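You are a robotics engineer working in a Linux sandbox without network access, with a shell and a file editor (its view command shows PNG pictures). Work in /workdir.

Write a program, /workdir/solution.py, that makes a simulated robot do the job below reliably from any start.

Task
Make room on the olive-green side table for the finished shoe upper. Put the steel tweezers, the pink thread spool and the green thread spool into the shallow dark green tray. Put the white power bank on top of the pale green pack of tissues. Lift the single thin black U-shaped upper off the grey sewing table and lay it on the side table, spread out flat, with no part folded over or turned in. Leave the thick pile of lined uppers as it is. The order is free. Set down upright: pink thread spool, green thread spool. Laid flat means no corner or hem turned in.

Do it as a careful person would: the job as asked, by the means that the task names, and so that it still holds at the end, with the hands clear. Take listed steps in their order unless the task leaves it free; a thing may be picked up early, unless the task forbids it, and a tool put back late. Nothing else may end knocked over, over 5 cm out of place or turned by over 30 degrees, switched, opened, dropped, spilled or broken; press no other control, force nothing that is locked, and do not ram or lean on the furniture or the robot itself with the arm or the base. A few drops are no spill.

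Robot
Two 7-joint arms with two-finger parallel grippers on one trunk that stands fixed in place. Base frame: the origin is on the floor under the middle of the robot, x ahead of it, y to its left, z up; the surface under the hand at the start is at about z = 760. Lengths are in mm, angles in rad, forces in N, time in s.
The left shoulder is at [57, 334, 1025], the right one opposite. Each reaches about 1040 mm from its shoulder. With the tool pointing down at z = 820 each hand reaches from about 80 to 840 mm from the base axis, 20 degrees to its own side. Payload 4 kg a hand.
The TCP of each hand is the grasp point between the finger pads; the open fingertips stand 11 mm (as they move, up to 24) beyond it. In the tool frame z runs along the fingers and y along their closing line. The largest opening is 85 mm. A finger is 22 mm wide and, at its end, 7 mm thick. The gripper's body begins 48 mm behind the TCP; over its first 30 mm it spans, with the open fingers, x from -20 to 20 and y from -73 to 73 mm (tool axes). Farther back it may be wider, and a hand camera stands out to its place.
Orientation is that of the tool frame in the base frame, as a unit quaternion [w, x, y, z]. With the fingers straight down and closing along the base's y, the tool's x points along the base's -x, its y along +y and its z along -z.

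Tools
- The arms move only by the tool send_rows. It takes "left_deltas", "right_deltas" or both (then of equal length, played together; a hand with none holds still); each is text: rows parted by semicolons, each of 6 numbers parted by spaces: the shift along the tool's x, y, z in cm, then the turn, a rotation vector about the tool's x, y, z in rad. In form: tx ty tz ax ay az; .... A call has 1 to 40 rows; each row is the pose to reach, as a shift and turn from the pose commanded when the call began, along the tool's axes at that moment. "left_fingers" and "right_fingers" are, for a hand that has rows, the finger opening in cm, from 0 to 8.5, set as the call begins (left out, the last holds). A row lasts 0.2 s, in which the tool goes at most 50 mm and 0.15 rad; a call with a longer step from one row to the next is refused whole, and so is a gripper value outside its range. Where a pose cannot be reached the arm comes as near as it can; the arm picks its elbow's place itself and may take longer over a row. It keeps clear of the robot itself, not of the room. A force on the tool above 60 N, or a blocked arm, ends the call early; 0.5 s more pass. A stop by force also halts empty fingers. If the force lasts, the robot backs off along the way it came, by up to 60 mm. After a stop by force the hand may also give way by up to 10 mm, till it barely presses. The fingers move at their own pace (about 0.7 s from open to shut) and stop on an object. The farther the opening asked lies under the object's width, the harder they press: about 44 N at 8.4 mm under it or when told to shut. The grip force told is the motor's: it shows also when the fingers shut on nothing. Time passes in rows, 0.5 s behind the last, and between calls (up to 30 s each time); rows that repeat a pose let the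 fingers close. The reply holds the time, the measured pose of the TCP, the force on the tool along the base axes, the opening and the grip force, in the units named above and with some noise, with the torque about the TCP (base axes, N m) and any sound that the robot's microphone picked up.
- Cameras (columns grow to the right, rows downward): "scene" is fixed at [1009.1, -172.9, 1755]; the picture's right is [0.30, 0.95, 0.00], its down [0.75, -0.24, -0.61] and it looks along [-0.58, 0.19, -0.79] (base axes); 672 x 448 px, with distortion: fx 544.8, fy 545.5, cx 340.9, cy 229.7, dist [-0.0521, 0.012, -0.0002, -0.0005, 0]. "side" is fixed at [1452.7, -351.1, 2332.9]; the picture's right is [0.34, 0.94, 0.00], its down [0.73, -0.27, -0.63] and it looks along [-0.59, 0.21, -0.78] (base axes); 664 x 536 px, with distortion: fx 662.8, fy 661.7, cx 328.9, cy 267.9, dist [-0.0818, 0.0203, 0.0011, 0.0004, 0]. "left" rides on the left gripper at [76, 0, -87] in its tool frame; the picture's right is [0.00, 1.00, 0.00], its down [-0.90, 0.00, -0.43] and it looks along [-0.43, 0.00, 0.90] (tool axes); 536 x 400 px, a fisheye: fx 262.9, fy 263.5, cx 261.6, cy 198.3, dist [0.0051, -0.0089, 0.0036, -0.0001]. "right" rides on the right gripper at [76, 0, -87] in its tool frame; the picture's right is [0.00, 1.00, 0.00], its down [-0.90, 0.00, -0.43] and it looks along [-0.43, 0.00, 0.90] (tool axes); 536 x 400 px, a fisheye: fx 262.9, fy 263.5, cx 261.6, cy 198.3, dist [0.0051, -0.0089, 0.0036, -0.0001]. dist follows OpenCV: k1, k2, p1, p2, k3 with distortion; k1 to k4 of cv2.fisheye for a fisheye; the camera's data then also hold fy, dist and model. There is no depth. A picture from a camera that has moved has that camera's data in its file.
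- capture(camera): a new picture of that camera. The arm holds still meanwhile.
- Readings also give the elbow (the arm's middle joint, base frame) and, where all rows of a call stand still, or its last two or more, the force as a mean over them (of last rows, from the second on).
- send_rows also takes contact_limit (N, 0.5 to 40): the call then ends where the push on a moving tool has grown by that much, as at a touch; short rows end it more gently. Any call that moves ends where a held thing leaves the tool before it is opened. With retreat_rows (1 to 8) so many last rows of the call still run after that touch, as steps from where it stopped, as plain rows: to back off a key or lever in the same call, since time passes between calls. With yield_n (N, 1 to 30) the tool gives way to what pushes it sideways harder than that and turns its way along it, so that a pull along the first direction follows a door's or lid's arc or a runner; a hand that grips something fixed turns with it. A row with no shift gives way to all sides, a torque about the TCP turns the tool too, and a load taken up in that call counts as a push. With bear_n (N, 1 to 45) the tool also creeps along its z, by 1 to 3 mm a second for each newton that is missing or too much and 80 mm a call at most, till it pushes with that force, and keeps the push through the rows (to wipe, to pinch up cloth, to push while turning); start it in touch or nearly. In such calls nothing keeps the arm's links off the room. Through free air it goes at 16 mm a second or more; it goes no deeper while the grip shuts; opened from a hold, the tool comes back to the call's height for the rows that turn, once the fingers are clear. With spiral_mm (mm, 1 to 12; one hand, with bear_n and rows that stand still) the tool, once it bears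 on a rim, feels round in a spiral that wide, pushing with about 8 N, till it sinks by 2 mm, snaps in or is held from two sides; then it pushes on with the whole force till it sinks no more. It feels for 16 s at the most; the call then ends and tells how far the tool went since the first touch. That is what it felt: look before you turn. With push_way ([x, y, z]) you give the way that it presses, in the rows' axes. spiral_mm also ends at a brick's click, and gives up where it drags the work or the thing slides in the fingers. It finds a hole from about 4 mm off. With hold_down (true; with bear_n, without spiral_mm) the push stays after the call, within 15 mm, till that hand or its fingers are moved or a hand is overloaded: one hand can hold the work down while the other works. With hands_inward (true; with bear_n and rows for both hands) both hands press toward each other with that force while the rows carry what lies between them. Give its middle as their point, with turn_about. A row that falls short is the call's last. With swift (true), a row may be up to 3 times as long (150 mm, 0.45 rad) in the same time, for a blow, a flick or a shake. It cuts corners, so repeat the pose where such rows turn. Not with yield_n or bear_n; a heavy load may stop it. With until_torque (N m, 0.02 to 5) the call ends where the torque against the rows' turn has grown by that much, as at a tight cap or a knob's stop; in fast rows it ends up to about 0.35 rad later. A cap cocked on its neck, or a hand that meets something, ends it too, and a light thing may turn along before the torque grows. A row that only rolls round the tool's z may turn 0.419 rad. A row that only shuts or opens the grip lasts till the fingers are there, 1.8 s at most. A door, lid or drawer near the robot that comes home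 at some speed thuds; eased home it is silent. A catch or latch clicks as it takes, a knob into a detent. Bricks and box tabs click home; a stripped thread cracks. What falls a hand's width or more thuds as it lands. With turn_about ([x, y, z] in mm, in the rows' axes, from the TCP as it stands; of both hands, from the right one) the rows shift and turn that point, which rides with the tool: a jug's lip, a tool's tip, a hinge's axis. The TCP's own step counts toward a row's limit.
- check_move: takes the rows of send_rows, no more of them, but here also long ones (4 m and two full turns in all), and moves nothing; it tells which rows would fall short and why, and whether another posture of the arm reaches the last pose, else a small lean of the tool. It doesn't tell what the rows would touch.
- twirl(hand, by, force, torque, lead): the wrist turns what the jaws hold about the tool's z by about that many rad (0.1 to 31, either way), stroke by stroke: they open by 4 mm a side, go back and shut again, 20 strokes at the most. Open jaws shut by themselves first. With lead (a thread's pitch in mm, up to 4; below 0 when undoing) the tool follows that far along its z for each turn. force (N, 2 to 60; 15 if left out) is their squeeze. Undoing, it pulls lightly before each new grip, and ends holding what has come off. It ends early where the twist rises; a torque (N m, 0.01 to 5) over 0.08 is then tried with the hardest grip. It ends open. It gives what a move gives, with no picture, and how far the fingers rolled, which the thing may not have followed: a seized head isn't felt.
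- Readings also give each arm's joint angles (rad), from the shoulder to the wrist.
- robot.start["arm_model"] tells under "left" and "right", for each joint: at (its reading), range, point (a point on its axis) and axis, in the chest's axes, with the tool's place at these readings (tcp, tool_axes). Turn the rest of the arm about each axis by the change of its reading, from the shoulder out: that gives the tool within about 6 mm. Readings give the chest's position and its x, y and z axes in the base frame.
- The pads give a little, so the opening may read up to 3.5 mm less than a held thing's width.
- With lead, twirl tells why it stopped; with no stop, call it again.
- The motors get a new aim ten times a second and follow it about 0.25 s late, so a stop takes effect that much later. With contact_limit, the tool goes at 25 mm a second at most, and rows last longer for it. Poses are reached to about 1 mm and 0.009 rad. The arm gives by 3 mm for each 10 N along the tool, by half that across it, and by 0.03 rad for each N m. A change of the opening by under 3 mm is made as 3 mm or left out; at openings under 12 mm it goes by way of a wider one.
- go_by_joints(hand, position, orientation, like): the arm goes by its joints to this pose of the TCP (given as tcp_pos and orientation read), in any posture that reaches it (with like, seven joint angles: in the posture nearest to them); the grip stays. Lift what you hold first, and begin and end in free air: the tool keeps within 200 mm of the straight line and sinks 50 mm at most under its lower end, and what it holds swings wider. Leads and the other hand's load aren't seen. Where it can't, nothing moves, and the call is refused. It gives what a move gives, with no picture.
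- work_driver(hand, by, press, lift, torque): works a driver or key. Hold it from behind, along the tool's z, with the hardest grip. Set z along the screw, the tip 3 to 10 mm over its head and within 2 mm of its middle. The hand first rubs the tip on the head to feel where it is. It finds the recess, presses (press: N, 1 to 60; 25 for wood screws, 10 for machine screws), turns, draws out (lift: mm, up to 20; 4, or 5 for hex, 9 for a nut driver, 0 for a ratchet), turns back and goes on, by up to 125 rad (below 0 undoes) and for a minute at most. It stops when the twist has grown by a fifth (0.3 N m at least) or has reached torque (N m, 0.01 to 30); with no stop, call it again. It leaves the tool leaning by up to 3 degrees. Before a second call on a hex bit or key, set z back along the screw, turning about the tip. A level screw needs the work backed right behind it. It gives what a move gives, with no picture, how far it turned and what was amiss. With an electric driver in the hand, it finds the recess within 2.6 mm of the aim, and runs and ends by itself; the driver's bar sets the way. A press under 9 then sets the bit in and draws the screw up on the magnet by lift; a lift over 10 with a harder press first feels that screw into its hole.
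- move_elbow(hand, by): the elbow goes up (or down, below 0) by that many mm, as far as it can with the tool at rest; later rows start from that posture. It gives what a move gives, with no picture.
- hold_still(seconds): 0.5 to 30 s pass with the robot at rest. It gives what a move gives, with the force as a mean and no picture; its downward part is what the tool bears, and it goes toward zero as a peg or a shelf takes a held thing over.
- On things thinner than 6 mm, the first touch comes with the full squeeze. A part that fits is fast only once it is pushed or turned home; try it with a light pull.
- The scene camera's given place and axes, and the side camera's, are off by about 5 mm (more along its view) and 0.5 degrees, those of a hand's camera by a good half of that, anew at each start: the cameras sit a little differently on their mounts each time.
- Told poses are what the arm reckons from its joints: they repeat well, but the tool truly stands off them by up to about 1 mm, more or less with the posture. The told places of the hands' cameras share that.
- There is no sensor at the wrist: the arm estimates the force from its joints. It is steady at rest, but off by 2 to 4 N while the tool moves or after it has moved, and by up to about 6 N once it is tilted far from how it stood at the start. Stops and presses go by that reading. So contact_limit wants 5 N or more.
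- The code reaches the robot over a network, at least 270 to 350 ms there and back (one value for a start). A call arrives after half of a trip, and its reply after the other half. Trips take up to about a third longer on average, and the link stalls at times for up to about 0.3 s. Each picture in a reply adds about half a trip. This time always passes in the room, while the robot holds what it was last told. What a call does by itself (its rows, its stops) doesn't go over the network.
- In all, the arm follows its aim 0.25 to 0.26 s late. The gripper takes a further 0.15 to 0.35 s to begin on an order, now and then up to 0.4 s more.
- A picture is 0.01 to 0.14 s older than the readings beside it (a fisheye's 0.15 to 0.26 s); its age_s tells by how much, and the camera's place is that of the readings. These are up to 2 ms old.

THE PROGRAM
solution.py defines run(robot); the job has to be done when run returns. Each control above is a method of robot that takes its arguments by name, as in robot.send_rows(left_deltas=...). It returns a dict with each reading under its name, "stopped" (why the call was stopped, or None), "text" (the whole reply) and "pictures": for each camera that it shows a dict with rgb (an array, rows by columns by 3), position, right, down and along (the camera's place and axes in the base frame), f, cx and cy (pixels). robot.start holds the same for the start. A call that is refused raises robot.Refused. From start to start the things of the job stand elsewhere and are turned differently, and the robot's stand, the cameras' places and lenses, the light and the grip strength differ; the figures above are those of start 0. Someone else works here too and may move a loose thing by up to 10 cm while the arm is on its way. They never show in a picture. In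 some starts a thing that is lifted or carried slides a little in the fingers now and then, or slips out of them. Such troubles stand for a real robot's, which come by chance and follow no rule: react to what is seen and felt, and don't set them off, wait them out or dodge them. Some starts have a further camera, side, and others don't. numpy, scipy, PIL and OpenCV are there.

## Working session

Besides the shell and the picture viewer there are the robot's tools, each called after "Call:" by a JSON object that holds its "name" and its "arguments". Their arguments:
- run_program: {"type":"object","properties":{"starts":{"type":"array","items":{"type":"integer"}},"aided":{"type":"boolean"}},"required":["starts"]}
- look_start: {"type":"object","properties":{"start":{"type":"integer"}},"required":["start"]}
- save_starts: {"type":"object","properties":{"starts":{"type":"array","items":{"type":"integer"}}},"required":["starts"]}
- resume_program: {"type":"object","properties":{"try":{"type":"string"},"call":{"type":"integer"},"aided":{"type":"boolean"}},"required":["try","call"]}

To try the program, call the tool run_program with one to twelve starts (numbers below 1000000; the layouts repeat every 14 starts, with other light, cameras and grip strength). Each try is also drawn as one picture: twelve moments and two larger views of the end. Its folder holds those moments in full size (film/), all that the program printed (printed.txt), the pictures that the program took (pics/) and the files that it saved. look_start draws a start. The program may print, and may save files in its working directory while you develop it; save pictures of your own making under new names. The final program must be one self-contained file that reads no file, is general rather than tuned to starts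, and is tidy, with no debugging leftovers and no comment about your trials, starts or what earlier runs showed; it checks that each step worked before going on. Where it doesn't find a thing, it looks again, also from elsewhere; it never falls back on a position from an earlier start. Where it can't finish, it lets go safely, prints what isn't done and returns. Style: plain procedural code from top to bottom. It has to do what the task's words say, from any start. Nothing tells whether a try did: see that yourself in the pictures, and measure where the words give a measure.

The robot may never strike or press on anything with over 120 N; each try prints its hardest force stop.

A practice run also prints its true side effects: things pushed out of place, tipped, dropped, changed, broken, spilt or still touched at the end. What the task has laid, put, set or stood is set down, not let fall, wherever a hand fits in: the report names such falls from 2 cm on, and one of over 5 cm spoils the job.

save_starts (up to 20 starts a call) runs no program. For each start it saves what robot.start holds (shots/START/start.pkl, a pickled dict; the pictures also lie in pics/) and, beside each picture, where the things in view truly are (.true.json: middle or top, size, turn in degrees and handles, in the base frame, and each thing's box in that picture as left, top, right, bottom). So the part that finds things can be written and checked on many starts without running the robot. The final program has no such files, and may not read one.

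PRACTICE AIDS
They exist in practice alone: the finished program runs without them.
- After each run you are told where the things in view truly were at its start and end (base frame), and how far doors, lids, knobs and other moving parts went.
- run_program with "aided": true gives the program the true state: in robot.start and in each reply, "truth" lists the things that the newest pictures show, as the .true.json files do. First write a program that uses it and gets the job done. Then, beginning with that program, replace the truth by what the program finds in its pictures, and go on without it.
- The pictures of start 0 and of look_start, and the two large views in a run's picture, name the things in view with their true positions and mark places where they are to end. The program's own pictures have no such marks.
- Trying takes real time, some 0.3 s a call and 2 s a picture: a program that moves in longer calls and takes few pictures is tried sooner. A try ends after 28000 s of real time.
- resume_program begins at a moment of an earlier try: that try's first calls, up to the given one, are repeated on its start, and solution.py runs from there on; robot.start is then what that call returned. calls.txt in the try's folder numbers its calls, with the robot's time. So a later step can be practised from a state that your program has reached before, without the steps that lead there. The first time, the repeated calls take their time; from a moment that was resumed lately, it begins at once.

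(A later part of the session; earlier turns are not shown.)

View /workdir/dev/m.png

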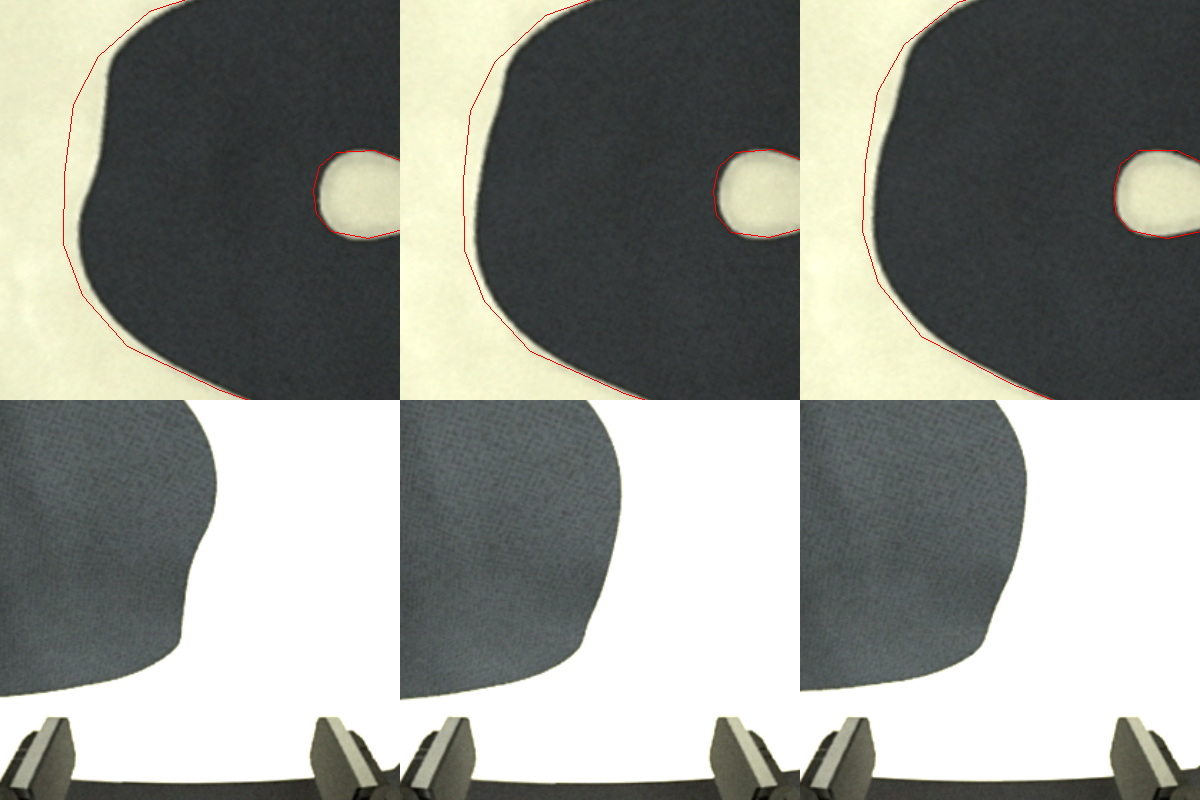

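```bash
cd /workdir; wc -l src/*; cat src/a_head.py src/b_vision.py
```

```text
  131 src/a_head.py
  255 src/b_vision.py
  128 src/c_motion.py
  170 src/d_plan.py
  198 src/e_job.py
  882 total
"""Clear the side table into the tray and onto the tissues, then lay the shoe upper flat on it.

A hand pose is (x, y, z, yaw, pitch): yaw is the side of the hand that its camera is on, and pitch
leans the fingers toward that side. The line along which the fingers close always stays level.
"""
import cv2
import numpy as np
from scipy.spatial.transform import Rotation

HANDS = ("left", "right")
SHOULDER = {"left": np.array([57.0, 334.0, 1025.0]), "right": np.array([57.0, -334.0, 1025.0])}
UPPER_ARM, FOREARM, TOOL = 421.0, 314.0, 309.5
CAMERA_MOUNT = np.array([76.0, 0.0, -87.0])
BLEED = 0.9  # pixels by which a bright background eats into a dark outline
TABLE = 760.0

TWEEZERS, PINK, GREEN = "tweezers", "pink spool", "green spool"
BANK, TRAY, PACK = "power bank", "tray", "pack of tissues"
UPPER, SIDE_TABLE = "shoe upper", "side table"
SPOOLS = (PINK, GREEN)
LOOSE = (TWEEZERS, PINK, GREEN, BANK)
SIZE = {TWEEZERS: (120, 9, 7), PINK: (28, 28, 43), GREEN: (28, 28, 43), BANK: (95, 62, 20),
        TRAY: (148, 99, 11), PACK: (183, 100, 24), UPPER: (290, 290, 2), SIDE_TABLE: (540, 690, 0)}
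MACHINE_GAP = 550  # from the side table's edge across the sewing table to the machine's head
MACHINE_HEIGHT = 310
LEAST_SCORE = {TWEEZERS: 0.65, PINK: 0.65, GREEN: 0.65, BANK: 0.62, TRAY: 0.5, PACK: 0.45, UPPER: 0.5, SIDE_TABLE: 0.4}
LENIENCE = 0.1  # a find from afar may score this much less, since a close look follows
UPPER_HALF = [(-145, 0), (-143, 35), (-132, 60), (-108, 84), (-60, 103), (-16, 115), (111, 144), (124, 61),
              (122, 41), (112, 22), (87, 7), (58, 6), (9, 22), (-10, 20), (-18, 12), (-20, 0)]
UPPER_OUTLINE = np.array(UPPER_HALF + [(u, -v) for u, v in UPPER_HALF[-2:0:-1]], float)

GRIP = {TWEEZERS: (36, 9, 0.7), PINK: (60, 27, 13), GREEN: (60, 27, 13), BANK: (85, 62, 3.5)}  # opening, width, tips over the floor
DESTINATION = {TWEEZERS: TRAY, PINK: TRAY, GREEN: TRAY, BANK: PACK}
TRAY_SLOT = {TWEEZERS: (0, 22), PINK: (34, -17), GREEN: (-34, -17)}
HOVER = 890.0  # TCP height for close looks and for going about empty-handed
LIFT = 58.0  # how high a thing is carried
PITCHES = (0.0, 0.2, -0.2, 0.4, -0.4)
STOOP = -0.55  # the pitch at which a lying spool is taken, to stand it up a quarter turn later
HAND_HULL = np.array([(x, y, z) for x in (-20, 20) for y, z in ((-55, 20), (55, 20), (-73, -48), (73, -48))]
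                     + [(100, y, -90) for y in (-25, 25)]
                     + [(50 * np.cos(a), 50 * np.sin(a), z) for a in np.arange(8) * np.pi / 4 for z in (-170, -260)])
PARK = {"left": (450, 560, 1050, 0.3, 0), "right": (400, -520, 1130, 0, 0)}
LOOKOUTS = [{"left": (430, 370, 1090, 0, 0), "right": (430, -240, 1090, 0, 0)},
            {"left": (600, 370, 1090, 0, 0.2), "right": (600, -200, 1090, 0, 0.2)},
            {"left": (560, 560, 1000, 0.4, 0), "right": (480, 0, 1000, 0.6, 0)},
            {"left": (340, 520, 1000, 1.2, 0), "right": (360, -40, 1000, 1.4, 0)},
            {"left": (620, 220, 980, -0.2, 0.2), "right": (440, -330, 1000, 0.3, 0)}]

readings = {}
aim = {}
mounts = {}
olive = {}
things = {}
ruled_out = {}


# ---------------------------------------------------------------- geometry

def wrap(angle, period=2 * np.pi):
    return (angle + period / 2) % period - period / 2


def heading(angle):
    return np.array([np.cos(angle), np.sin(angle)])


def turned(points, angle):
    c, s = heading(angle)
    return np.asarray(points, float) @ np.array([[c, s], [-s, c]])


def to_base(thing, points):
    return thing["xy"] + turned(points, thing["yaw"])


def to_own(thing, points):
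    return turned(np.asarray(points, float) - thing["xy"], -thing["yaw"])


def rectangle(length, width):
    return np.array([(-1, -1), (-1, 1), (1, 1), (1, -1)]) * (length / 2, width / 2)


def lattice(length, width, step):
    axes = [np.linspace(-side / 2, side / 2, int(side // step) + 1) if side >= step else [0.0] for side in (length, width)]
    return np.stack(np.meshgrid(*axes, indexing="ij"), -1).reshape(-1, 2)


def along_outline(outline, step):
    """Evenly spread points on a clockwise outline, each with the angle of its outward normal."""
    closed = np.vstack([outline, outline[:1]])
    sides = np.diff(closed, axis=0)
    marks = np.r_[0, np.cumsum(np.hypot(*sides.T))]
    count = int(np.ceil(marks[-1] / step))
    at = (np.arange(count) + 0.5) / count * marks[-1]
    side = sides[np.searchsorted(marks, at) - 1]
    return np.c_[np.interp(at, marks, closed[:, 0]), np.interp(at, marks, closed[:, 1])], np.arctan2(side[:, 0], -side[:, 1])


def outside_by(thing, points):
    """How far points lie outside a thing's footprint; negative inside."""
    own = to_own(thing, points)
    length, width = (43, 28) if thing["lying"] else SIZE[thing["name"]][:2]
    if thing["name"] in SPOOLS and not thing["lying"]:
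        return np.linalg.norm(own, axis=-1) - width / 2
    over = np.abs(own) - (length / 2, width / 2)
    return np.linalg.norm(np.maximum(over, 0), axis=-1) + np.minimum(over.max(-1), 0)


def from_machine(points):
    """How far points stand to the left of the sewing machine's head."""
    return to_own(things[SIDE_TABLE], points)[..., 1] + SIZE[SIDE_TABLE][1] / 2 + MACHINE_GAP


def circle(radius, count=16):
    return radius * heading(-np.arange(count) * 2 * np.pi / count).T


def tool_axes(yaw, pitch):
    c, s, cp, sp = np.cos(yaw), np.sin(yaw), np.cos(pitch), np.sin(pitch)
    return np.array([[cp * c, s, sp * c], [cp * s, -c, sp * s], [sp, 0.0, -cp]])


def tip_length(opening):
    """How far the fingertips stand beyond the TCP; they swing on 57 mm links."""
    return np.sqrt(57.0**2 - (opening / 2 - 5.5) ** 2) - 32.5


def measured(hand):
    w, x, y, z = readings[hand + "_orientation"]
    return np.array(readings[hand + "_tcp_pos"], float), Rotation.from_quat([x, y, z, w]).as_matrix()


# ---------------------------------------------------------------- seeing

def project(view, points):
    """Fisheye pixels of points in the base frame."""
    place = view["tcp"] + view["axes"] @ mounts.get(view["hand"], CAMERA_MOUNT)
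    ray = (np.asarray(points, float) - place) @ np.array([view["right"], view["down"], view["along"]]).T
    radius = np.hypot(ray[..., 0], ray[..., 1]) + 1e-9
    angle = np.arctan2(radius, ray[..., 2])
    bent = angle * np.polyval(np.r_[view["dist"][3::-1], 1], np.minimum(angle, 1.5) ** 2) / radius
    return (ray[..., :2] * bent[..., None] * (view["f"], view["fy"]) + (view["cx"] - 0.5, view["cy"] - 0.5)).astype(np.float32)


def sample(image, pixels):
    flat = pixels if pixels.ndim == 3 else pixels[None]
    values = cv2.remap(image, flat[..., 0], flat[..., 1], cv2.INTER_LINEAR)
    return values if pixels.ndim == 3 else values[0]


def make_view(hand, picture, held=None):
    """A hand camera's picture, with a mask of where neither the hand nor what it holds is in the way."""
    tcp, axes = measured(hand)
    view = dict(picture, hand=hand, tcp=tcp, axes=axes, opening=readings[hand + "_width"])
    rows, columns = np.indices(view["rgb"].shape[:2])
    clear = (np.hypot(columns - view["cx"], rows - view["cy"]) < view["f"]) & (rows < view["cy"] + 0.28 * view["f"])
    view["clear"] = clear.astype(np.float32)
    half, tip = view["opening"] / 2, tip_length(view["opening"])
    blocks = [[(x, side * y, z) for x in (-14, 14) for y, z in ((half - 3, tip + 3), (half + 11, tip + 3), (half - 3, -30), (half + 20, -30))]
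              for side in (-1, 1)]
    if held is not None:
        blocks.append(held)
    for block in blocks:
        hull = cv2.convexHull(np.round(project(view, tcp + np.array(block) @ axes.T)).astype(np.int32))
        cv2.fillConvexPoly(view["clear"], hull, 0)
    return view


def calibrate(hand, views):
    """Finds the camera's true seat from the outline of the open fingers, and the side table's colour."""
    brightest = np.max([np.log(view["rgb"].mean(2) + 8) for view in views], axis=0).astype(np.float32)
    view = views[-1]
    half, tip = view["opening"] / 2, tip_length(view["opening"])
    corners = np.array([(11, half + 7, tip - 9), (11, half + 7, tip), (11, half, tip), (-11, half, tip), (-11, half, tip - 25)])
    share = np.linspace(0.15, 0.85, 7)[:, None]
    edge = np.concatenate([a + share * (b - a) for a, b in zip(corners, corners[1:])])
    onward = np.repeat(np.diff(corners, axis=0), len(share), axis=0) * 0.01
    points = view["tcp"] + np.vstack([edge, edge * (1, -1, 1)]) @ view["axes"].T
    onward = np.vstack([onward, -onward * (1, -1, 1)]) @ view["axes"].T
    mounts[hand] = CAMERA_MOUNT
    for step, count, gap in ((1.0, 10, 2.5), (0.25, 5, 1.2)):
        shifts = (np.indices([2 * count + 1] * 3).reshape(3, -1).T - count) * step
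        moved = points[None] - (shifts @ view["axes"].T)[:, None]
        pixels = project(view, moved)
        tangent = project(view, moved + onward) - pixels
        outward = tangent[..., ::-1] * np.float32([-1, 1]) / np.linalg.norm(tangent, axis=2, keepdims=True)
        contrast = sample(brightest, pixels + (gap - BLEED) * outward) - sample(brightest, pixels - (gap + BLEED) * outward)
        mounts[hand] = mounts[hand] + shifts[np.argmax(np.tanh(contrast).sum(1))]
    patch = np.c_[lattice(300, 160, 10) + (490, 210), np.full(31 * 17, TABLE)]
    colours = [sample(view["rgb"], project(view, patch))[sample(view["clear"], project(view, patch)) > 0.9] for view in views]
    olive[hand] = np.log(np.median(np.vstack(colours), axis=0) + 8).astype(np.float32)


def top_view(view, grid, height):
    """Lightness, red-green, green-blue and glare on a level grid, relative to the side table; and each cell's weight."""
    points = np.dstack([grid, np.full(grid.shape[:2], height)])
    pixels = project(view, points)
    rgb = sample(cv2.GaussianBlur(view["rgb"].astype(np.float32), (0, 0), 0.6), pixels)
    logs = np.log(rgb + 8) - olive[view["hand"]]
    tone = np.dstack([logs.mean(2), logs[..., 0] - logs[..., 1], logs[..., 1] - logs[..., 2], rgb.max(2) / 255])
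    distance = np.linalg.norm(points - view["tcp"] - view["axes"] @ CAMERA_MOUNT, axis=2)
    return tone, ((sample(view["clear"], pixels) > 0.99) * (300 / distance) ** 3).astype(np.float32)


def ramp(value, no, yes):
    return np.clip((value - no) / (yes - no), 0, 1) * 2 - 1


def colour_cue(name, tone, cell):
    """From -1 to 1: how much each cell looks like the named material."""
    light, red, yellow, peak = np.moveaxis(cv2.GaussianBlur(tone, (0, 0), 0.8), 2, 0)
    green, glare = yellow - red, ramp(peak, 0.95, 0.99)
    if name == "hole":
        return ramp(cv2.dilate(light, np.ones([int(10 / cell) | 1] * 2)) - light, 0.1, 0.35)
    if name.startswith("by "):
        return cv2.dilate(colour_cue(name[3:], tone, cell), cv2.getStructuringElement(cv2.MORPH_ELLIPSE, [int(30 / cell) | 1] * 2))
    if name == "white":
        neutral = np.minimum(ramp(green, 0.02, -0.03), ramp(red + yellow, -0.16, -0.11))
        return np.minimum(ramp(light, -0.12, 0.04), np.maximum(neutral, np.minimum(glare, 0.5)))
    if name == "pale green":
        return np.minimum(ramp(light, -0.5, -0.3), np.maximum(ramp(green, -0.005, 0.045), np.minimum(glare, 0.3)))
    limits = {"olive": [(abs(red), 0.06, 0.03), (abs(yellow), 0.09, 0.05), (light, -0.7, -0.5)],
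              "teal": [(red, -0.06, -0.11), (light, 0.05, -0.1), (light, -1.05, -0.85), (yellow, 0.15, 0.05)],
              "dark": [(light, -0.25, -0.55)],
              "black": [(light, -0.55, -0.85), (green, 0.4, 0.2)],
              "wood": [(red, 0.03, 0.11), (yellow, 0.04, 0.14)],
              "pink": [(red, 0.1, 0.28), (yellow, 0.05, -0.05)],
              "green": [(green, 0.2, 0.55), (red, 0.0, -0.15)]}[name]
    return np.min([ramp(*limit) for limit in limits], axis=0)


def line_cue(name, tone, cell, normal):
    """From -1 to 1: how much each cell lies on an edge, a narrow bar, or a lone bar on plain ground, across the given normal."""
    span = (np.arange(2 * int(14 / cell) + 1) - int(14 / cell)) * cell
    across, lengthwise = np.moveaxis(turned(np.dstack(np.meshgrid(span, span, indexing="ij")), -normal), 2, 0)
    colour = tone[..., :3] * np.float32([1, 2, 2])

    def streak(offset):
        kernel = np.exp(-((across - offset) / max(1.6, 0.8 * cell)) ** 2 - (lengthwise / 5) ** 2)
        return cv2.filter2D(colour, -1, (kernel / kernel.sum()).astype(np.float32))

    if name == "edge":
        gap = max(1.8, cell)
        strength = np.linalg.norm(streak(gap) - streak(-gap), axis=2)
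    else:
        middle, gap = streak(0), 7 if name == "bar" else 10
        one, other = middle - streak(gap), middle - streak(-gap)
        strength = np.minimum(np.linalg.norm(one, axis=2), np.linalg.norm(other, axis=2))
        if name == "bar":
            strength = np.minimum(strength, np.sqrt(np.maximum((one * other).sum(2), 0)))
        else:
            strength = np.maximum(strength - 0.7 * np.linalg.norm(one - other, axis=2), 0)
    return np.minimum(2.4 * strength / (strength + 0.06) - 1, 1)


def template(name, lying=False):
    """What a thing looks like from above, as parts of (cue, height, points, normals, weight)."""
    length, width, height = SIZE[name]
    if name in SPOOLS:
        flange, thread = ("white", "pink") if name == PINK else ("wood", "green")
        if lying:
            ends = np.vstack([lattice(0, 16, 8) + (end, 0) for end in (-20, 20)])
            return [(thread, 16, lattice(24, 14, 6), None, 0.45), (flange, 18, ends, None, 0.15),
                    (thread, 16, along_outline(rectangle(54, 42), 12)[0], None, -0.2),
                    ("edge", 14, np.vstack([lattice(28, 0, 7) + (0, side) for side in (-12.5, 12.5)]), np.full(10, np.pi / 2), 0.2)]
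        return [(flange, height, circle(9, 12), None, 0.33), ("hole", height, circle(1, 3), None, 0.2),
                ("edge", height, *along_outline(circle(14.2), 5.6), 0.27), ("by " + thread, 16, circle(1, 3), None, 0.2)]
    if name == TWEEZERS:
        beyond = np.array([(-77, 0), (-71, 0), (-65, 0), (65, 0), (71, 0), (77, 0)])
        return [("bar", 4, lattice(116, 0, 4), np.full(30, np.pi / 2), 0.5), ("bar", 4, beyond, np.full(6, np.pi / 2), -0.2),
                ("lone bar", 4, lattice(100, 0, 10), np.full(11, np.pi / 2), 0.18), ("black", 4, lattice(90, 22, 11), None, -0.12)]
    if name == UPPER:
        points, normals = along_outline(UPPER_OUTLINE, 18)
        outward = heading(normals).T
        return [("black", height, points - 5 * outward, None, 0.4), ("black", height, points + 5 * outward, None, -0.4),
                ("black", height, np.array([(u, v * (u + 330) / 330) for u, v in lattice(180, 130, 45) if u < -40 or abs(v) > 50]), None, 0.2)]
    if name == SIDE_TABLE:
        return [("olive", 0, along_outline(rectangle(length - 24, width - 24), 25)[0], None, 0.45),
                ("olive", 0, along_outline(rectangle(length + 24, width + 24), 25)[0], None, -0.35),
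                ("black", 0, lattice(500, 0, 25) - (0, width / 2 + 10), None, 0.2)]

    def ring(offset, step):
        return along_outline(rectangle(length + 2 * offset, width + 2 * offset), step)

    inside = lattice(length - 24, width - 24, width / 5)
    if name == TRAY:
        return [("edge", height - 2, *ring(0, 9), 0.3), ("teal", 3, inside, None, 0.3),
                ("dark", height - 2, ring(-3, 9)[0], None, 0.2), ("dark", height - 2, ring(4, 9)[0], None, -0.2)]
    colour = "pale green" if name == PACK else "white"
    return [("edge", height - 2, *ring(0, 8), 0.45), (colour, height, ring(-9, 12)[0] if name == PACK else inside, None, 0.35),
            (colour, height, ring(10, 12)[0], None, -0.2)]


def match(parts, views, centre, extent, yaws, cell, floor, allowed=None):
    """Tries the template at every cell and yaw; gives the best fit, its score and how much of it was in view."""
    rim = int(np.ceil(max(np.hypot(*part[2].T).max() for part in parts) / cell)) + 1
    half = np.ceil(np.asarray(extent) / cell).astype(int)
    grid = np.dstack(np.meshgrid(*[centre[i] + np.arange(-half[i] - rim, half[i] + rim + 1) * cell for i in (0, 1)], indexing="ij"))
    shape = 2 * half + 1
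    tops, layers = {}, {}

    def layer(cue, height, normal):
        turn = None if normal is None else int(np.round(normal / np.pi * 16)) % 16
        if height not in tops:
            tops[height] = [top for top in (top_view(view, grid, floor + height) for view in views) if top[1].any()]
        if (cue, height, turn) not in layers:
            total, weights = np.zeros((2,) + grid.shape[:2], np.float32)
            for tone, weight in tops[height]:
                total += weight * (colour_cue(cue, tone, cell) if turn is None else line_cue(cue, tone, cell, turn * np.pi / 16))
                weights += weight
            layers[cue, height, turn] = total / (weights + 1e-6), weights > 0
        return layers[cue, height, turn]

    def probes(yaw):
        for cue, height, points, normals, weight in parts:
            for k, cells in enumerate(np.round(turned(points, yaw) / cell).astype(int) + rim):
                yield layer(cue, height, None if normals is None else normals[k] + yaw), cells, weight / len(points)

    barred = ~allowed(grid[rim:-rim, rim:-rim]) if allowed else np.zeros(shape, bool)
    best = (-np.inf, 0.0, (0, 0))
    for yaw in yaws:
        score = np.zeros(shape, np.float32)
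        for (value, _), (i, j), weight in probes(yaw):
            score += weight * value[i:i + shape[0], j:j + shape[1]]
        score[barred] = -9
        score = cv2.GaussianBlur(score, (0, 0), 0.6)
        peak = np.unravel_index(np.argmax(score), shape)
        if score[peak] > best[0]:
            best = (score[peak], yaw, peak)
    score, yaw, peak = best
    seen = sum(abs(weight) * in_view[tuple(cells + peak)] for (_, in_view), cells, weight in probes(yaw))
    return {"xy": grid[peak[0] + rim, peak[1] + rim], "yaw": yaw, "score": float(score / max(seen, 0.45)), "seen": seen}


def find(name, views, centre, extent, floor=TABLE, allowed=None):
    """The best fit of a thing within extent of centre, searched coarsely and then finely."""
    fits = []
    for lying in (False, True) if name in SPOOLS else (False,):
        parts = template(name, lying)
        size = 43 if name in SPOOLS else max(SIZE[name])
        cell = {UPPER: 5.0, SIDE_TABLE: 8.0, PACK: 3.0}.get(name, 2.5)
        step = min(0.2, 3.2 * cell / size)
        yaws = np.arange(0, 2 * np.pi if name == UPPER else np.pi, step)
        if name == SIDE_TABLE:
            yaws = np.arange(-6, 7) * step
        near = np.linspace(-step, step, 9)
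        if name in SPOOLS and not lying:
            yaws = near = np.zeros(1)
        fit = match(parts, views, centre, np.broadcast_to(extent, 2), yaws, cell, floor, allowed)
        if fit["score"] > 0:
            fit = match(parts, views, fit["xy"], (2 * cell, 2 * cell), fit["yaw"] + near, cell / 2.5, floor)
        fits.append(dict(fit, name=name, lying=lying, floor=floor))
    return max(fits, key=lambda fit: fit["score"])


def spot(name, views, centre, extent, lenience=0.0):
    """A thing's pose if the views show it near centre, at a place where it can lie; else None."""
    def on_tables(points):
        depth, width = SIZE[SIDE_TABLE][:2]
        own = to_own(things[SIDE_TABLE], points)
        return (np.abs(own[..., 0]) < depth / 2) & (own[..., 1] < width / 2) & (from_machine(points) > 30)

    def on_pack(points):
        return outside_by(things[PACK], points) < 0

    def allowed(points):
        free = on_tables(points)
        for place in ruled_out.get(name, []):
            free &= np.linalg.norm(points - place, axis=-1) > 30
        if name == UPPER:
            free &= from_machine(points) > 220
        if name == TWEEZERS:
            free &= np.abs(from_machine(points) - MACHINE_GAP + 10) > 14
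        if name == TWEEZERS and TRAY in things:
            free &= np.abs(outside_by(things[TRAY], points) + 2) > 7
        if name in (TWEEZERS, BANK) + SPOOLS and PACK in things:
            free &= outside_by(things[PACK], points) > (12 if name == TWEEZERS else 0)
        return free

    groups = [[view] for view in views] if name in LOOSE else [views]
    fits = [find(name, group, centre, extent, TABLE, allowed) for group in groups]
    if name in (BANK,) + SPOOLS and PACK in things and outside_by(things[PACK], centre) < np.min(extent):
        fits += [find(name, group, things[PACK]["xy"], 95, TABLE + SIZE[PACK][2], on_pack) for group in groups]
    fit = max(fits, key=lambda fit: fit["score"] * min(fit["seen"] / 0.9, 1))
    return fit if fit["score"] > LEAST_SCORE[name] - lenience and fit["seen"] > (0.25 if name in (TRAY, PACK) else 0.7) else None
```

```bash
cd /workdir; cat src/c_motion.py src/d_plan.py
```

```text
# ---------------------------------------------------------------- moving

def bearing(hand, point):
    return np.arctan2(point[1] - SHOULDER[hand][1], point[0] - SHOULDER[hand][0])


def pose_of(hand):
    """The pose last commanded, with its yaw wound as the wrist is."""
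    place, axes, about = aim[hand]
    return np.r_[place, about + wrap(np.arctan2(axes[0, 1], -axes[1, 1]) - about), np.arctan2(axes[2, 0], -axes[2, 2])]


def at_height(pose, z):
    return np.r_[pose[:2], z, pose[3:]]


def raised(pose, by):
    return at_height(pose, pose[2] + by)


def wrist_of(hand, pose):
    """Where the wrist is, from the shoulder."""
    return pose[:3] - TOOL * tool_axes(*pose[3:])[:, 2] - SHOULDER[hand]


def reach_margin(hand, pose):
    """Roughly how many mm a pose lies inside what the arm's length and wrist joints allow."""
    arm = wrist_of(hand, pose)
    span = np.linalg.norm(arm)
    margin = min(span - 255, 730 - span)
    if margin < 0:
        return margin
    slope = np.arcsin(arm[2] / span) - np.arccos((FOREARM**2 + span**2 - UPPER_ARM**2) / (2 * FOREARM * span))
    azimuth = np.arctan2(arm[1], arm[0])
    bend = np.arccos(tool_axes(*pose[3:])[:, 2] @ np.r_[heading(azimuth) * np.cos(slope), np.sin(slope)])
    return min(margin, 300 * (1.98 - bend), 300 * (2.4 - abs(pose[3] - azimuth)))


def machine_margin(pose):
    """How far the hand, its camera and the wrist stay from the sewing machine."""
    points = pose[:3] + HAND_HULL @ tool_axes(*pose[3:]).T
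    low = points[:, 2] < TABLE + MACHINE_HEIGHT
    return from_machine(points[low, :2]).min() if low.any() and SIDE_TABLE in things else np.inf


def send(robot, rows, opening=None, **options):
    """Plays the poses given for each hand as one call; gives why it was stopped, or None."""
    for hand, poses in rows.items():
        place, axes, _ = aim[hand]
        deltas = [np.r_[axes.T @ (pose[:3] - place) / 10, Rotation.from_matrix(axes.T @ tool_axes(*pose[3:])).as_rotvec()] for pose in poses]
        options[hand + "_deltas"] = "; ".join(" ".join(f"{value:.4f}" for value in delta) for delta in deltas)
        if opening is not None:
            options[hand + "_fingers"] = float(np.clip(opening, 0, 85)) / 10
    reply = robot.send_rows(**options)
    readings.update(reply)
    for hand, poses in rows.items():
        place, axes = measured(hand)
        wanted = tool_axes(*poses[-1][3:])
        lag = Rotation.from_matrix(wanted.T @ axes).as_rotvec()
        arrived = not reply["stopped"] and np.linalg.norm(place - poses[-1][:3]) < 4
        aim[hand] = ((place + poses[-1][:3]) / 2 if arrived else place,
                     wanted @ Rotation.from_rotvec(lag * (0.4 if np.linalg.norm(lag) < 0.02 else 1)).as_matrix(), poses[-1][3])
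    return reply["stopped"]


def move(robot, ways, step=42.0, opening=None):
    """Takes each hand through its waypoints, starting and ending gently, at step mm a row; gives why it ended early, or None."""
    paths = {hand: np.array([pose_of(hand), *way], float) for hand, way in ways.items()}
    legs = np.max([np.maximum(np.linalg.norm(np.diff(path[:, :3], axis=0), axis=1) / step,
                              np.linalg.norm(np.diff(path[:, 3:], axis=0), axis=1) / 0.12) for path in paths.values()], axis=0)
    marks = np.r_[0, np.cumsum(legs + 1e-3)]
    pace = np.r_[0.35, 0.7, np.ones(max(int(np.ceil(marks[-1])) - 2, 0)), 0.7, 0.35]
    times = np.cumsum(pace) / pace.sum() * marks[-1]
    rows = {hand: np.array([np.interp(times, marks, column) for column in path.T]).T for hand, path in paths.items()}
    for first in range(0, len(times), 22):
        part = {hand: poses[first:first + 22] for hand, poses in rows.items()}
        stopped = send(robot, part, opening)
        if stopped:
            return stopped
        for hand, poses in part.items():
            off = pose_of(hand) - poses[-1]
            if np.linalg.norm(off[:3]) > 12 or np.linalg.norm(off[3:]) > 0.06:
                return "fell short"
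    return None


def route(hand, goal, height=HOVER):
    """Waypoints to goal that cross at height or above, and keep off the shoulder and the sewing machine."""
    way = np.linspace(*[at_height(pose, max(pose[2], height)) for pose in (pose_of(hand), np.array(goal, float))], 9)
    out = np.array([wrist_of(hand, pose)[:2] for pose in way])
    radius = np.linalg.norm(out, axis=1)
    way[:, :2] += out * np.maximum(min(radius[0], radius[-1], 330) / radius - 1, 0)[:, None]
    for pose in way[1:-1]:
        pose[1] += max(0, 15 - machine_margin(pose))
    return [*way, goal]


def travel(robot, hand, goal, step=42.0, opening=None, height=HOVER):
    return move(robot, {hand: route(hand, goal, height)}, step, opening)


def park(robot, hands):
    ways = {hand: route(hand, PARK[hand]) for hand in hands if np.linalg.norm(pose_of(hand)[:3] - PARK[hand][:3]) > 20}
    if ways:
        move(robot, ways, opening=85)


def lower(robot, hand, expected, lowest):
    """Goes straight down, slowly from just over the expected height on; tells whether the hand met something."""
    pose = pose_of(hand)
    slow = min(pose[2], expected + 9)
    heights = np.r_[np.arange(pose[2], slow, -5)[1:], np.arange(slow, lowest, -2), lowest]
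    for first in range(0, len(heights), 40):
        if send(robot, {hand: [at_height(pose, z) for z in heights[first:first + 40]]}, contact_limit=6):
            return True
    return False


def stay(robot, hand, rows, opening=None, **options):
    """Rows that stand still, to work the fingers or to bear down."""
    options[hand + "_deltas"] = "; ".join(["0 0 0 0 0 0"] * rows)
    if opening is not None:
        options[hand + "_fingers"] = float(np.clip(opening, 0, 85)) / 10
    readings.update(robot.send_rows(**options))
    if "bear_n" in options or readings["stopped"]:
        aim[hand] = *measured(hand), aim[hand][2]


# ---------------------------------------------------------------- looking for things

def look(robot, hand, held=None):
    return make_view(hand, robot.capture(camera=hand)["pictures"][hand], held)


def note(fit):
    """Records a thing's pose, if there is one; a thing that looks the same half a turn round keeps the nearer yaw."""
    if fit and fit["name"] in things and fit["name"] != UPPER:
        before = things[fit["name"]]["yaw"]
        fit["yaw"] = before + wrap(fit["yaw"] - before, np.pi)
    if fit:
        things[fit["name"]] = fit


def refresh(name, view):
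    """Looks for a thing round where it was; gives how far off it is now, or None if it is not to be seen."""
    before = things[name]["xy"]
    fit = spot(name, [view], before, 130)
    note(fit)
    return fit and np.linalg.norm(fit["xy"] - before)


def look_round(robot, lookouts, height=HOVER):
    move(robot, {hand: route(hand, lookouts[hand], height) for hand in HANDS}, opening=85)
    return [look(robot, hand) for hand in HANDS]


def survey(robot):
    """The first look over both tables: sets the cameras up, and finds the side table and the things on either."""
    views = [make_view(hand, robot.start["pictures"][hand]) for hand in HANDS]
    views += look_round(robot, LOOKOUTS[0], 1090) + look_round(robot, LOOKOUTS[1])
    for hand in HANDS:
        calibrate(hand, [view for view in views if view["hand"] == hand])
    views = views[2:]
    for lookouts in LOOKOUTS[2:]:
        table = find(SIDE_TABLE, views, (520, 340), 160)
        if table["score"] > LEAST_SCORE[SIDE_TABLE]:
            note(table)
            for name in (TRAY, PACK, UPPER) + LOOSE:
                note(spot(name, views, to_base(table, (0, 0 if name in LOOSE else -620)), (280, 350), LENIENCE))
            return
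        views += look_round(robot, lookouts)


def search(robot, names):
    """Looks from one pair of lookouts after another till all the named things are found."""
    views = look_round(robot, LOOKOUTS[0])
    for lookouts in LOOKOUTS[1:]:
        views = views[-2:] + look_round(robot, lookouts)
        for name in names:
            if name not in things:
                note(spot(name, views, to_base(things[SIDE_TABLE], (0, -260)), (280, 610), LENIENCE))
        if all(name in things for name in names):
            return
    ruled_out.clear()


def lose(name):
    """Forgets a thing that is not where it was thought to be, and rules that place out for the next searches."""
    ruled_out[name] = ruled_out.get(name, [])[-1:] + [things.pop(name)["xy"]]


# ---------------------------------------------------------------- planning

def in_place(name):
    if name not in things or DESTINATION[name] not in things:
        return False
    thing, holder = things[name], things[DESTINATION[name]]
    if name == BANK:
        return thing["floor"] > TABLE and outside_by(holder, thing["xy"]) < -28
    if name == TWEEZERS:
        return outside_by(holder, to_base(thing, lattice(120, 0, 120))).max() < -7
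    return not thing["lying"] and outside_by(holder, thing["xy"]) < -18


def room_at(points, level, *ignored):
    """The least distance from the points to any thing that stands higher than level."""
    others = [thing for name, thing in things.items() if name not in ignored and thing["floor"] + SIZE[name][2] > level]
    return min([outside_by(thing, points).min() for thing in others], default=np.inf)


def best_of(options):
    """Of options that begin with their merit, the best; None if there is none."""
    return max(filter(None, options), key=lambda option: option[0], default=None)


def rated(hand, pose, name, merit):
    """A pose with its merit for reach, ease of the wrist and room round the hand; None if it can't be taken."""
    margin = min(reach_margin(hand, pose), reach_margin(hand, at_height(pose, HOVER)), machine_margin(pose))
    if margin < 0:
        return None
    opening = GRIP[name][0]
    fingers = [(x, side * (opening / 2 + y), z) for x in (-12, 0, 12) for side in (-1, 1) for y, z in ((0, 22), (8, 22), (18, -20))]
    points = pose[:3] + np.vstack([fingers, HAND_HULL[HAND_HULL[:, 2] < 0]]) @ tool_axes(*pose[3:]).T
    room = np.inf
    for other, thing in things.items():
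        low = points[:, 2] < thing["floor"] + SIZE[other][2] + 8
        if other in LOOSE + (PACK,) and other != name and low.any() and (name, other) != (BANK, PACK):
            room = min(room, outside_by(thing, points[low, :2]).min())
    ease = abs(pose[3] - bearing(hand, pose)) + abs(pose[3] - pose_of(hand)[3])
    return merit + min(margin, 40) / 4 + 1.5 * min(room, 15) - 2 * ease, pose


def best_pose(hand, pitch, thing, merit=0.0):
    """The best pose of a hand at a given pitch on a thing as it lies, or is to lie, with its merit."""
    name, lying = thing["name"], thing["lying"]
    _, width, gap = GRIP[name]
    ahead = bearing(hand, thing["xy"])
    turns = np.arange(-8, 9) * 0.26 if name in SPOOLS and not lying else wrap(thing["yaw"] + np.array([0, np.pi]) - ahead)
    z = thing["floor"] + (3 if lying else gap) + tip_length(width) * np.cos(pitch) + 11 * abs(np.sin(pitch))
    return best_of(rated(hand, np.r_[thing["xy"] + 6 * lying * heading(yaw), z, yaw, pitch], name, merit - 20 * abs(pitch))
                   for yaw in ahead + turns)


def final_drop(name, hand, pitch):
    """The best pose at which to set a thing down on the pack or in the tray, with its merit."""
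    holder = things[DESTINATION[name]]

    def place(own, turn, floor):
        return {"name": name, "lying": False, "xy": to_base(holder, own), "yaw": holder["yaw"] + turn, "floor": floor}

    if name == BANK:
        return best_of(best_pose(hand, pitch, place(own, turn, TABLE + SIZE[PACK][2]), -np.hypot(*own) / 2 - cost)
                       for own in lattice(20, 20, 10) for turn, cost in ((0, 0), (np.pi / 2, 5), (0.6, 8), (-0.6, 8)))
    slots = np.vstack([TRAY_SLOT[name], lattice(0, 48, 8) if name == TWEEZERS else lattice(88, 40, 10)])
    outline = lattice(120, 9, 8) if name == TWEEZERS else circle(14)
    merit, slot = best_of((2 * min(room_at(to_base(holder, slot + outline), TABLE, name, TRAY, UPPER) - 16, 0) - np.hypot(*(slot - slots[0])) / 4, slot)
                          for slot in slots)
    return best_pose(hand, pitch, place(slot, 0, TABLE + 2), merit)


def free_spots(name):
    """Spots on the side table with room for a thing, each with a merit for that room and for both hands' reach."""
    for xy in to_base(things[SIDE_TABLE], lattice(400, 400, 40) - (0, 80)):
        spans = [np.linalg.norm(xy - SHOULDER[hand][:2]) for hand in HANDS]
        room = room_at(xy[None], TABLE, name) - max(SIZE[name][:2]) / 2
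        yield min(room, 50) - 50 - max(max(spans) - 600, 0) / 4 - max(380 - min(spans), 0) / 4, xy


def halfway_drop(name, hand, pitch):
    """The best pose at which to set a thing down as it is, where it is easy to take again."""
    merit, xy = best_of(free_spots(name))
    return best_pose(hand, pitch, dict(things[name], xy=xy, yaw=bearing("left", xy) if things[name]["lying"] else 0.3, floor=TABLE), merit)


def standing_drop(name, hand, pitch):
    """The best pose at which to stand a spool up that was taken lying; the hand then lies low and across the arm."""
    spots = sorted(free_spots(name), key=lambda option: -option[0])[:12]
    turns = np.array([0.9, 1.2, 1.5]) * (-1 if hand == "left" else 1)
    return best_of(rated(hand, np.r_[xy - 15 * heading(yaw), TABLE + 28, yaw, pitch + np.pi / 2], name, merit)
                   for merit, xy in spots for yaw in bearing(hand, xy) + turns)


def best_plan(name):
    """The best way to bring a thing to its place, else a step nearer to it: (merit, hand, grasp, kind of drop)."""
    for kind, pitches in ((standing_drop, [STOOP]) if things[name]["lying"] else (final_drop, PITCHES)), (halfway_drop, PITCHES):
        options = []
        for hand in HANDS:
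            for pitch in pitches:
                grasp = best_pose(hand, pitch, things[name])
                drop = grasp and kind(name, hand, pitch)
                if drop:
                    way = min(np.linalg.norm(grasp[1][:2] - pose_of(hand)[:2]), 100)
                    options.append((grasp[0] + drop[0] - way / 25, hand, grasp[1], kind))
        if options:
            return best_of(options)
    return None
```

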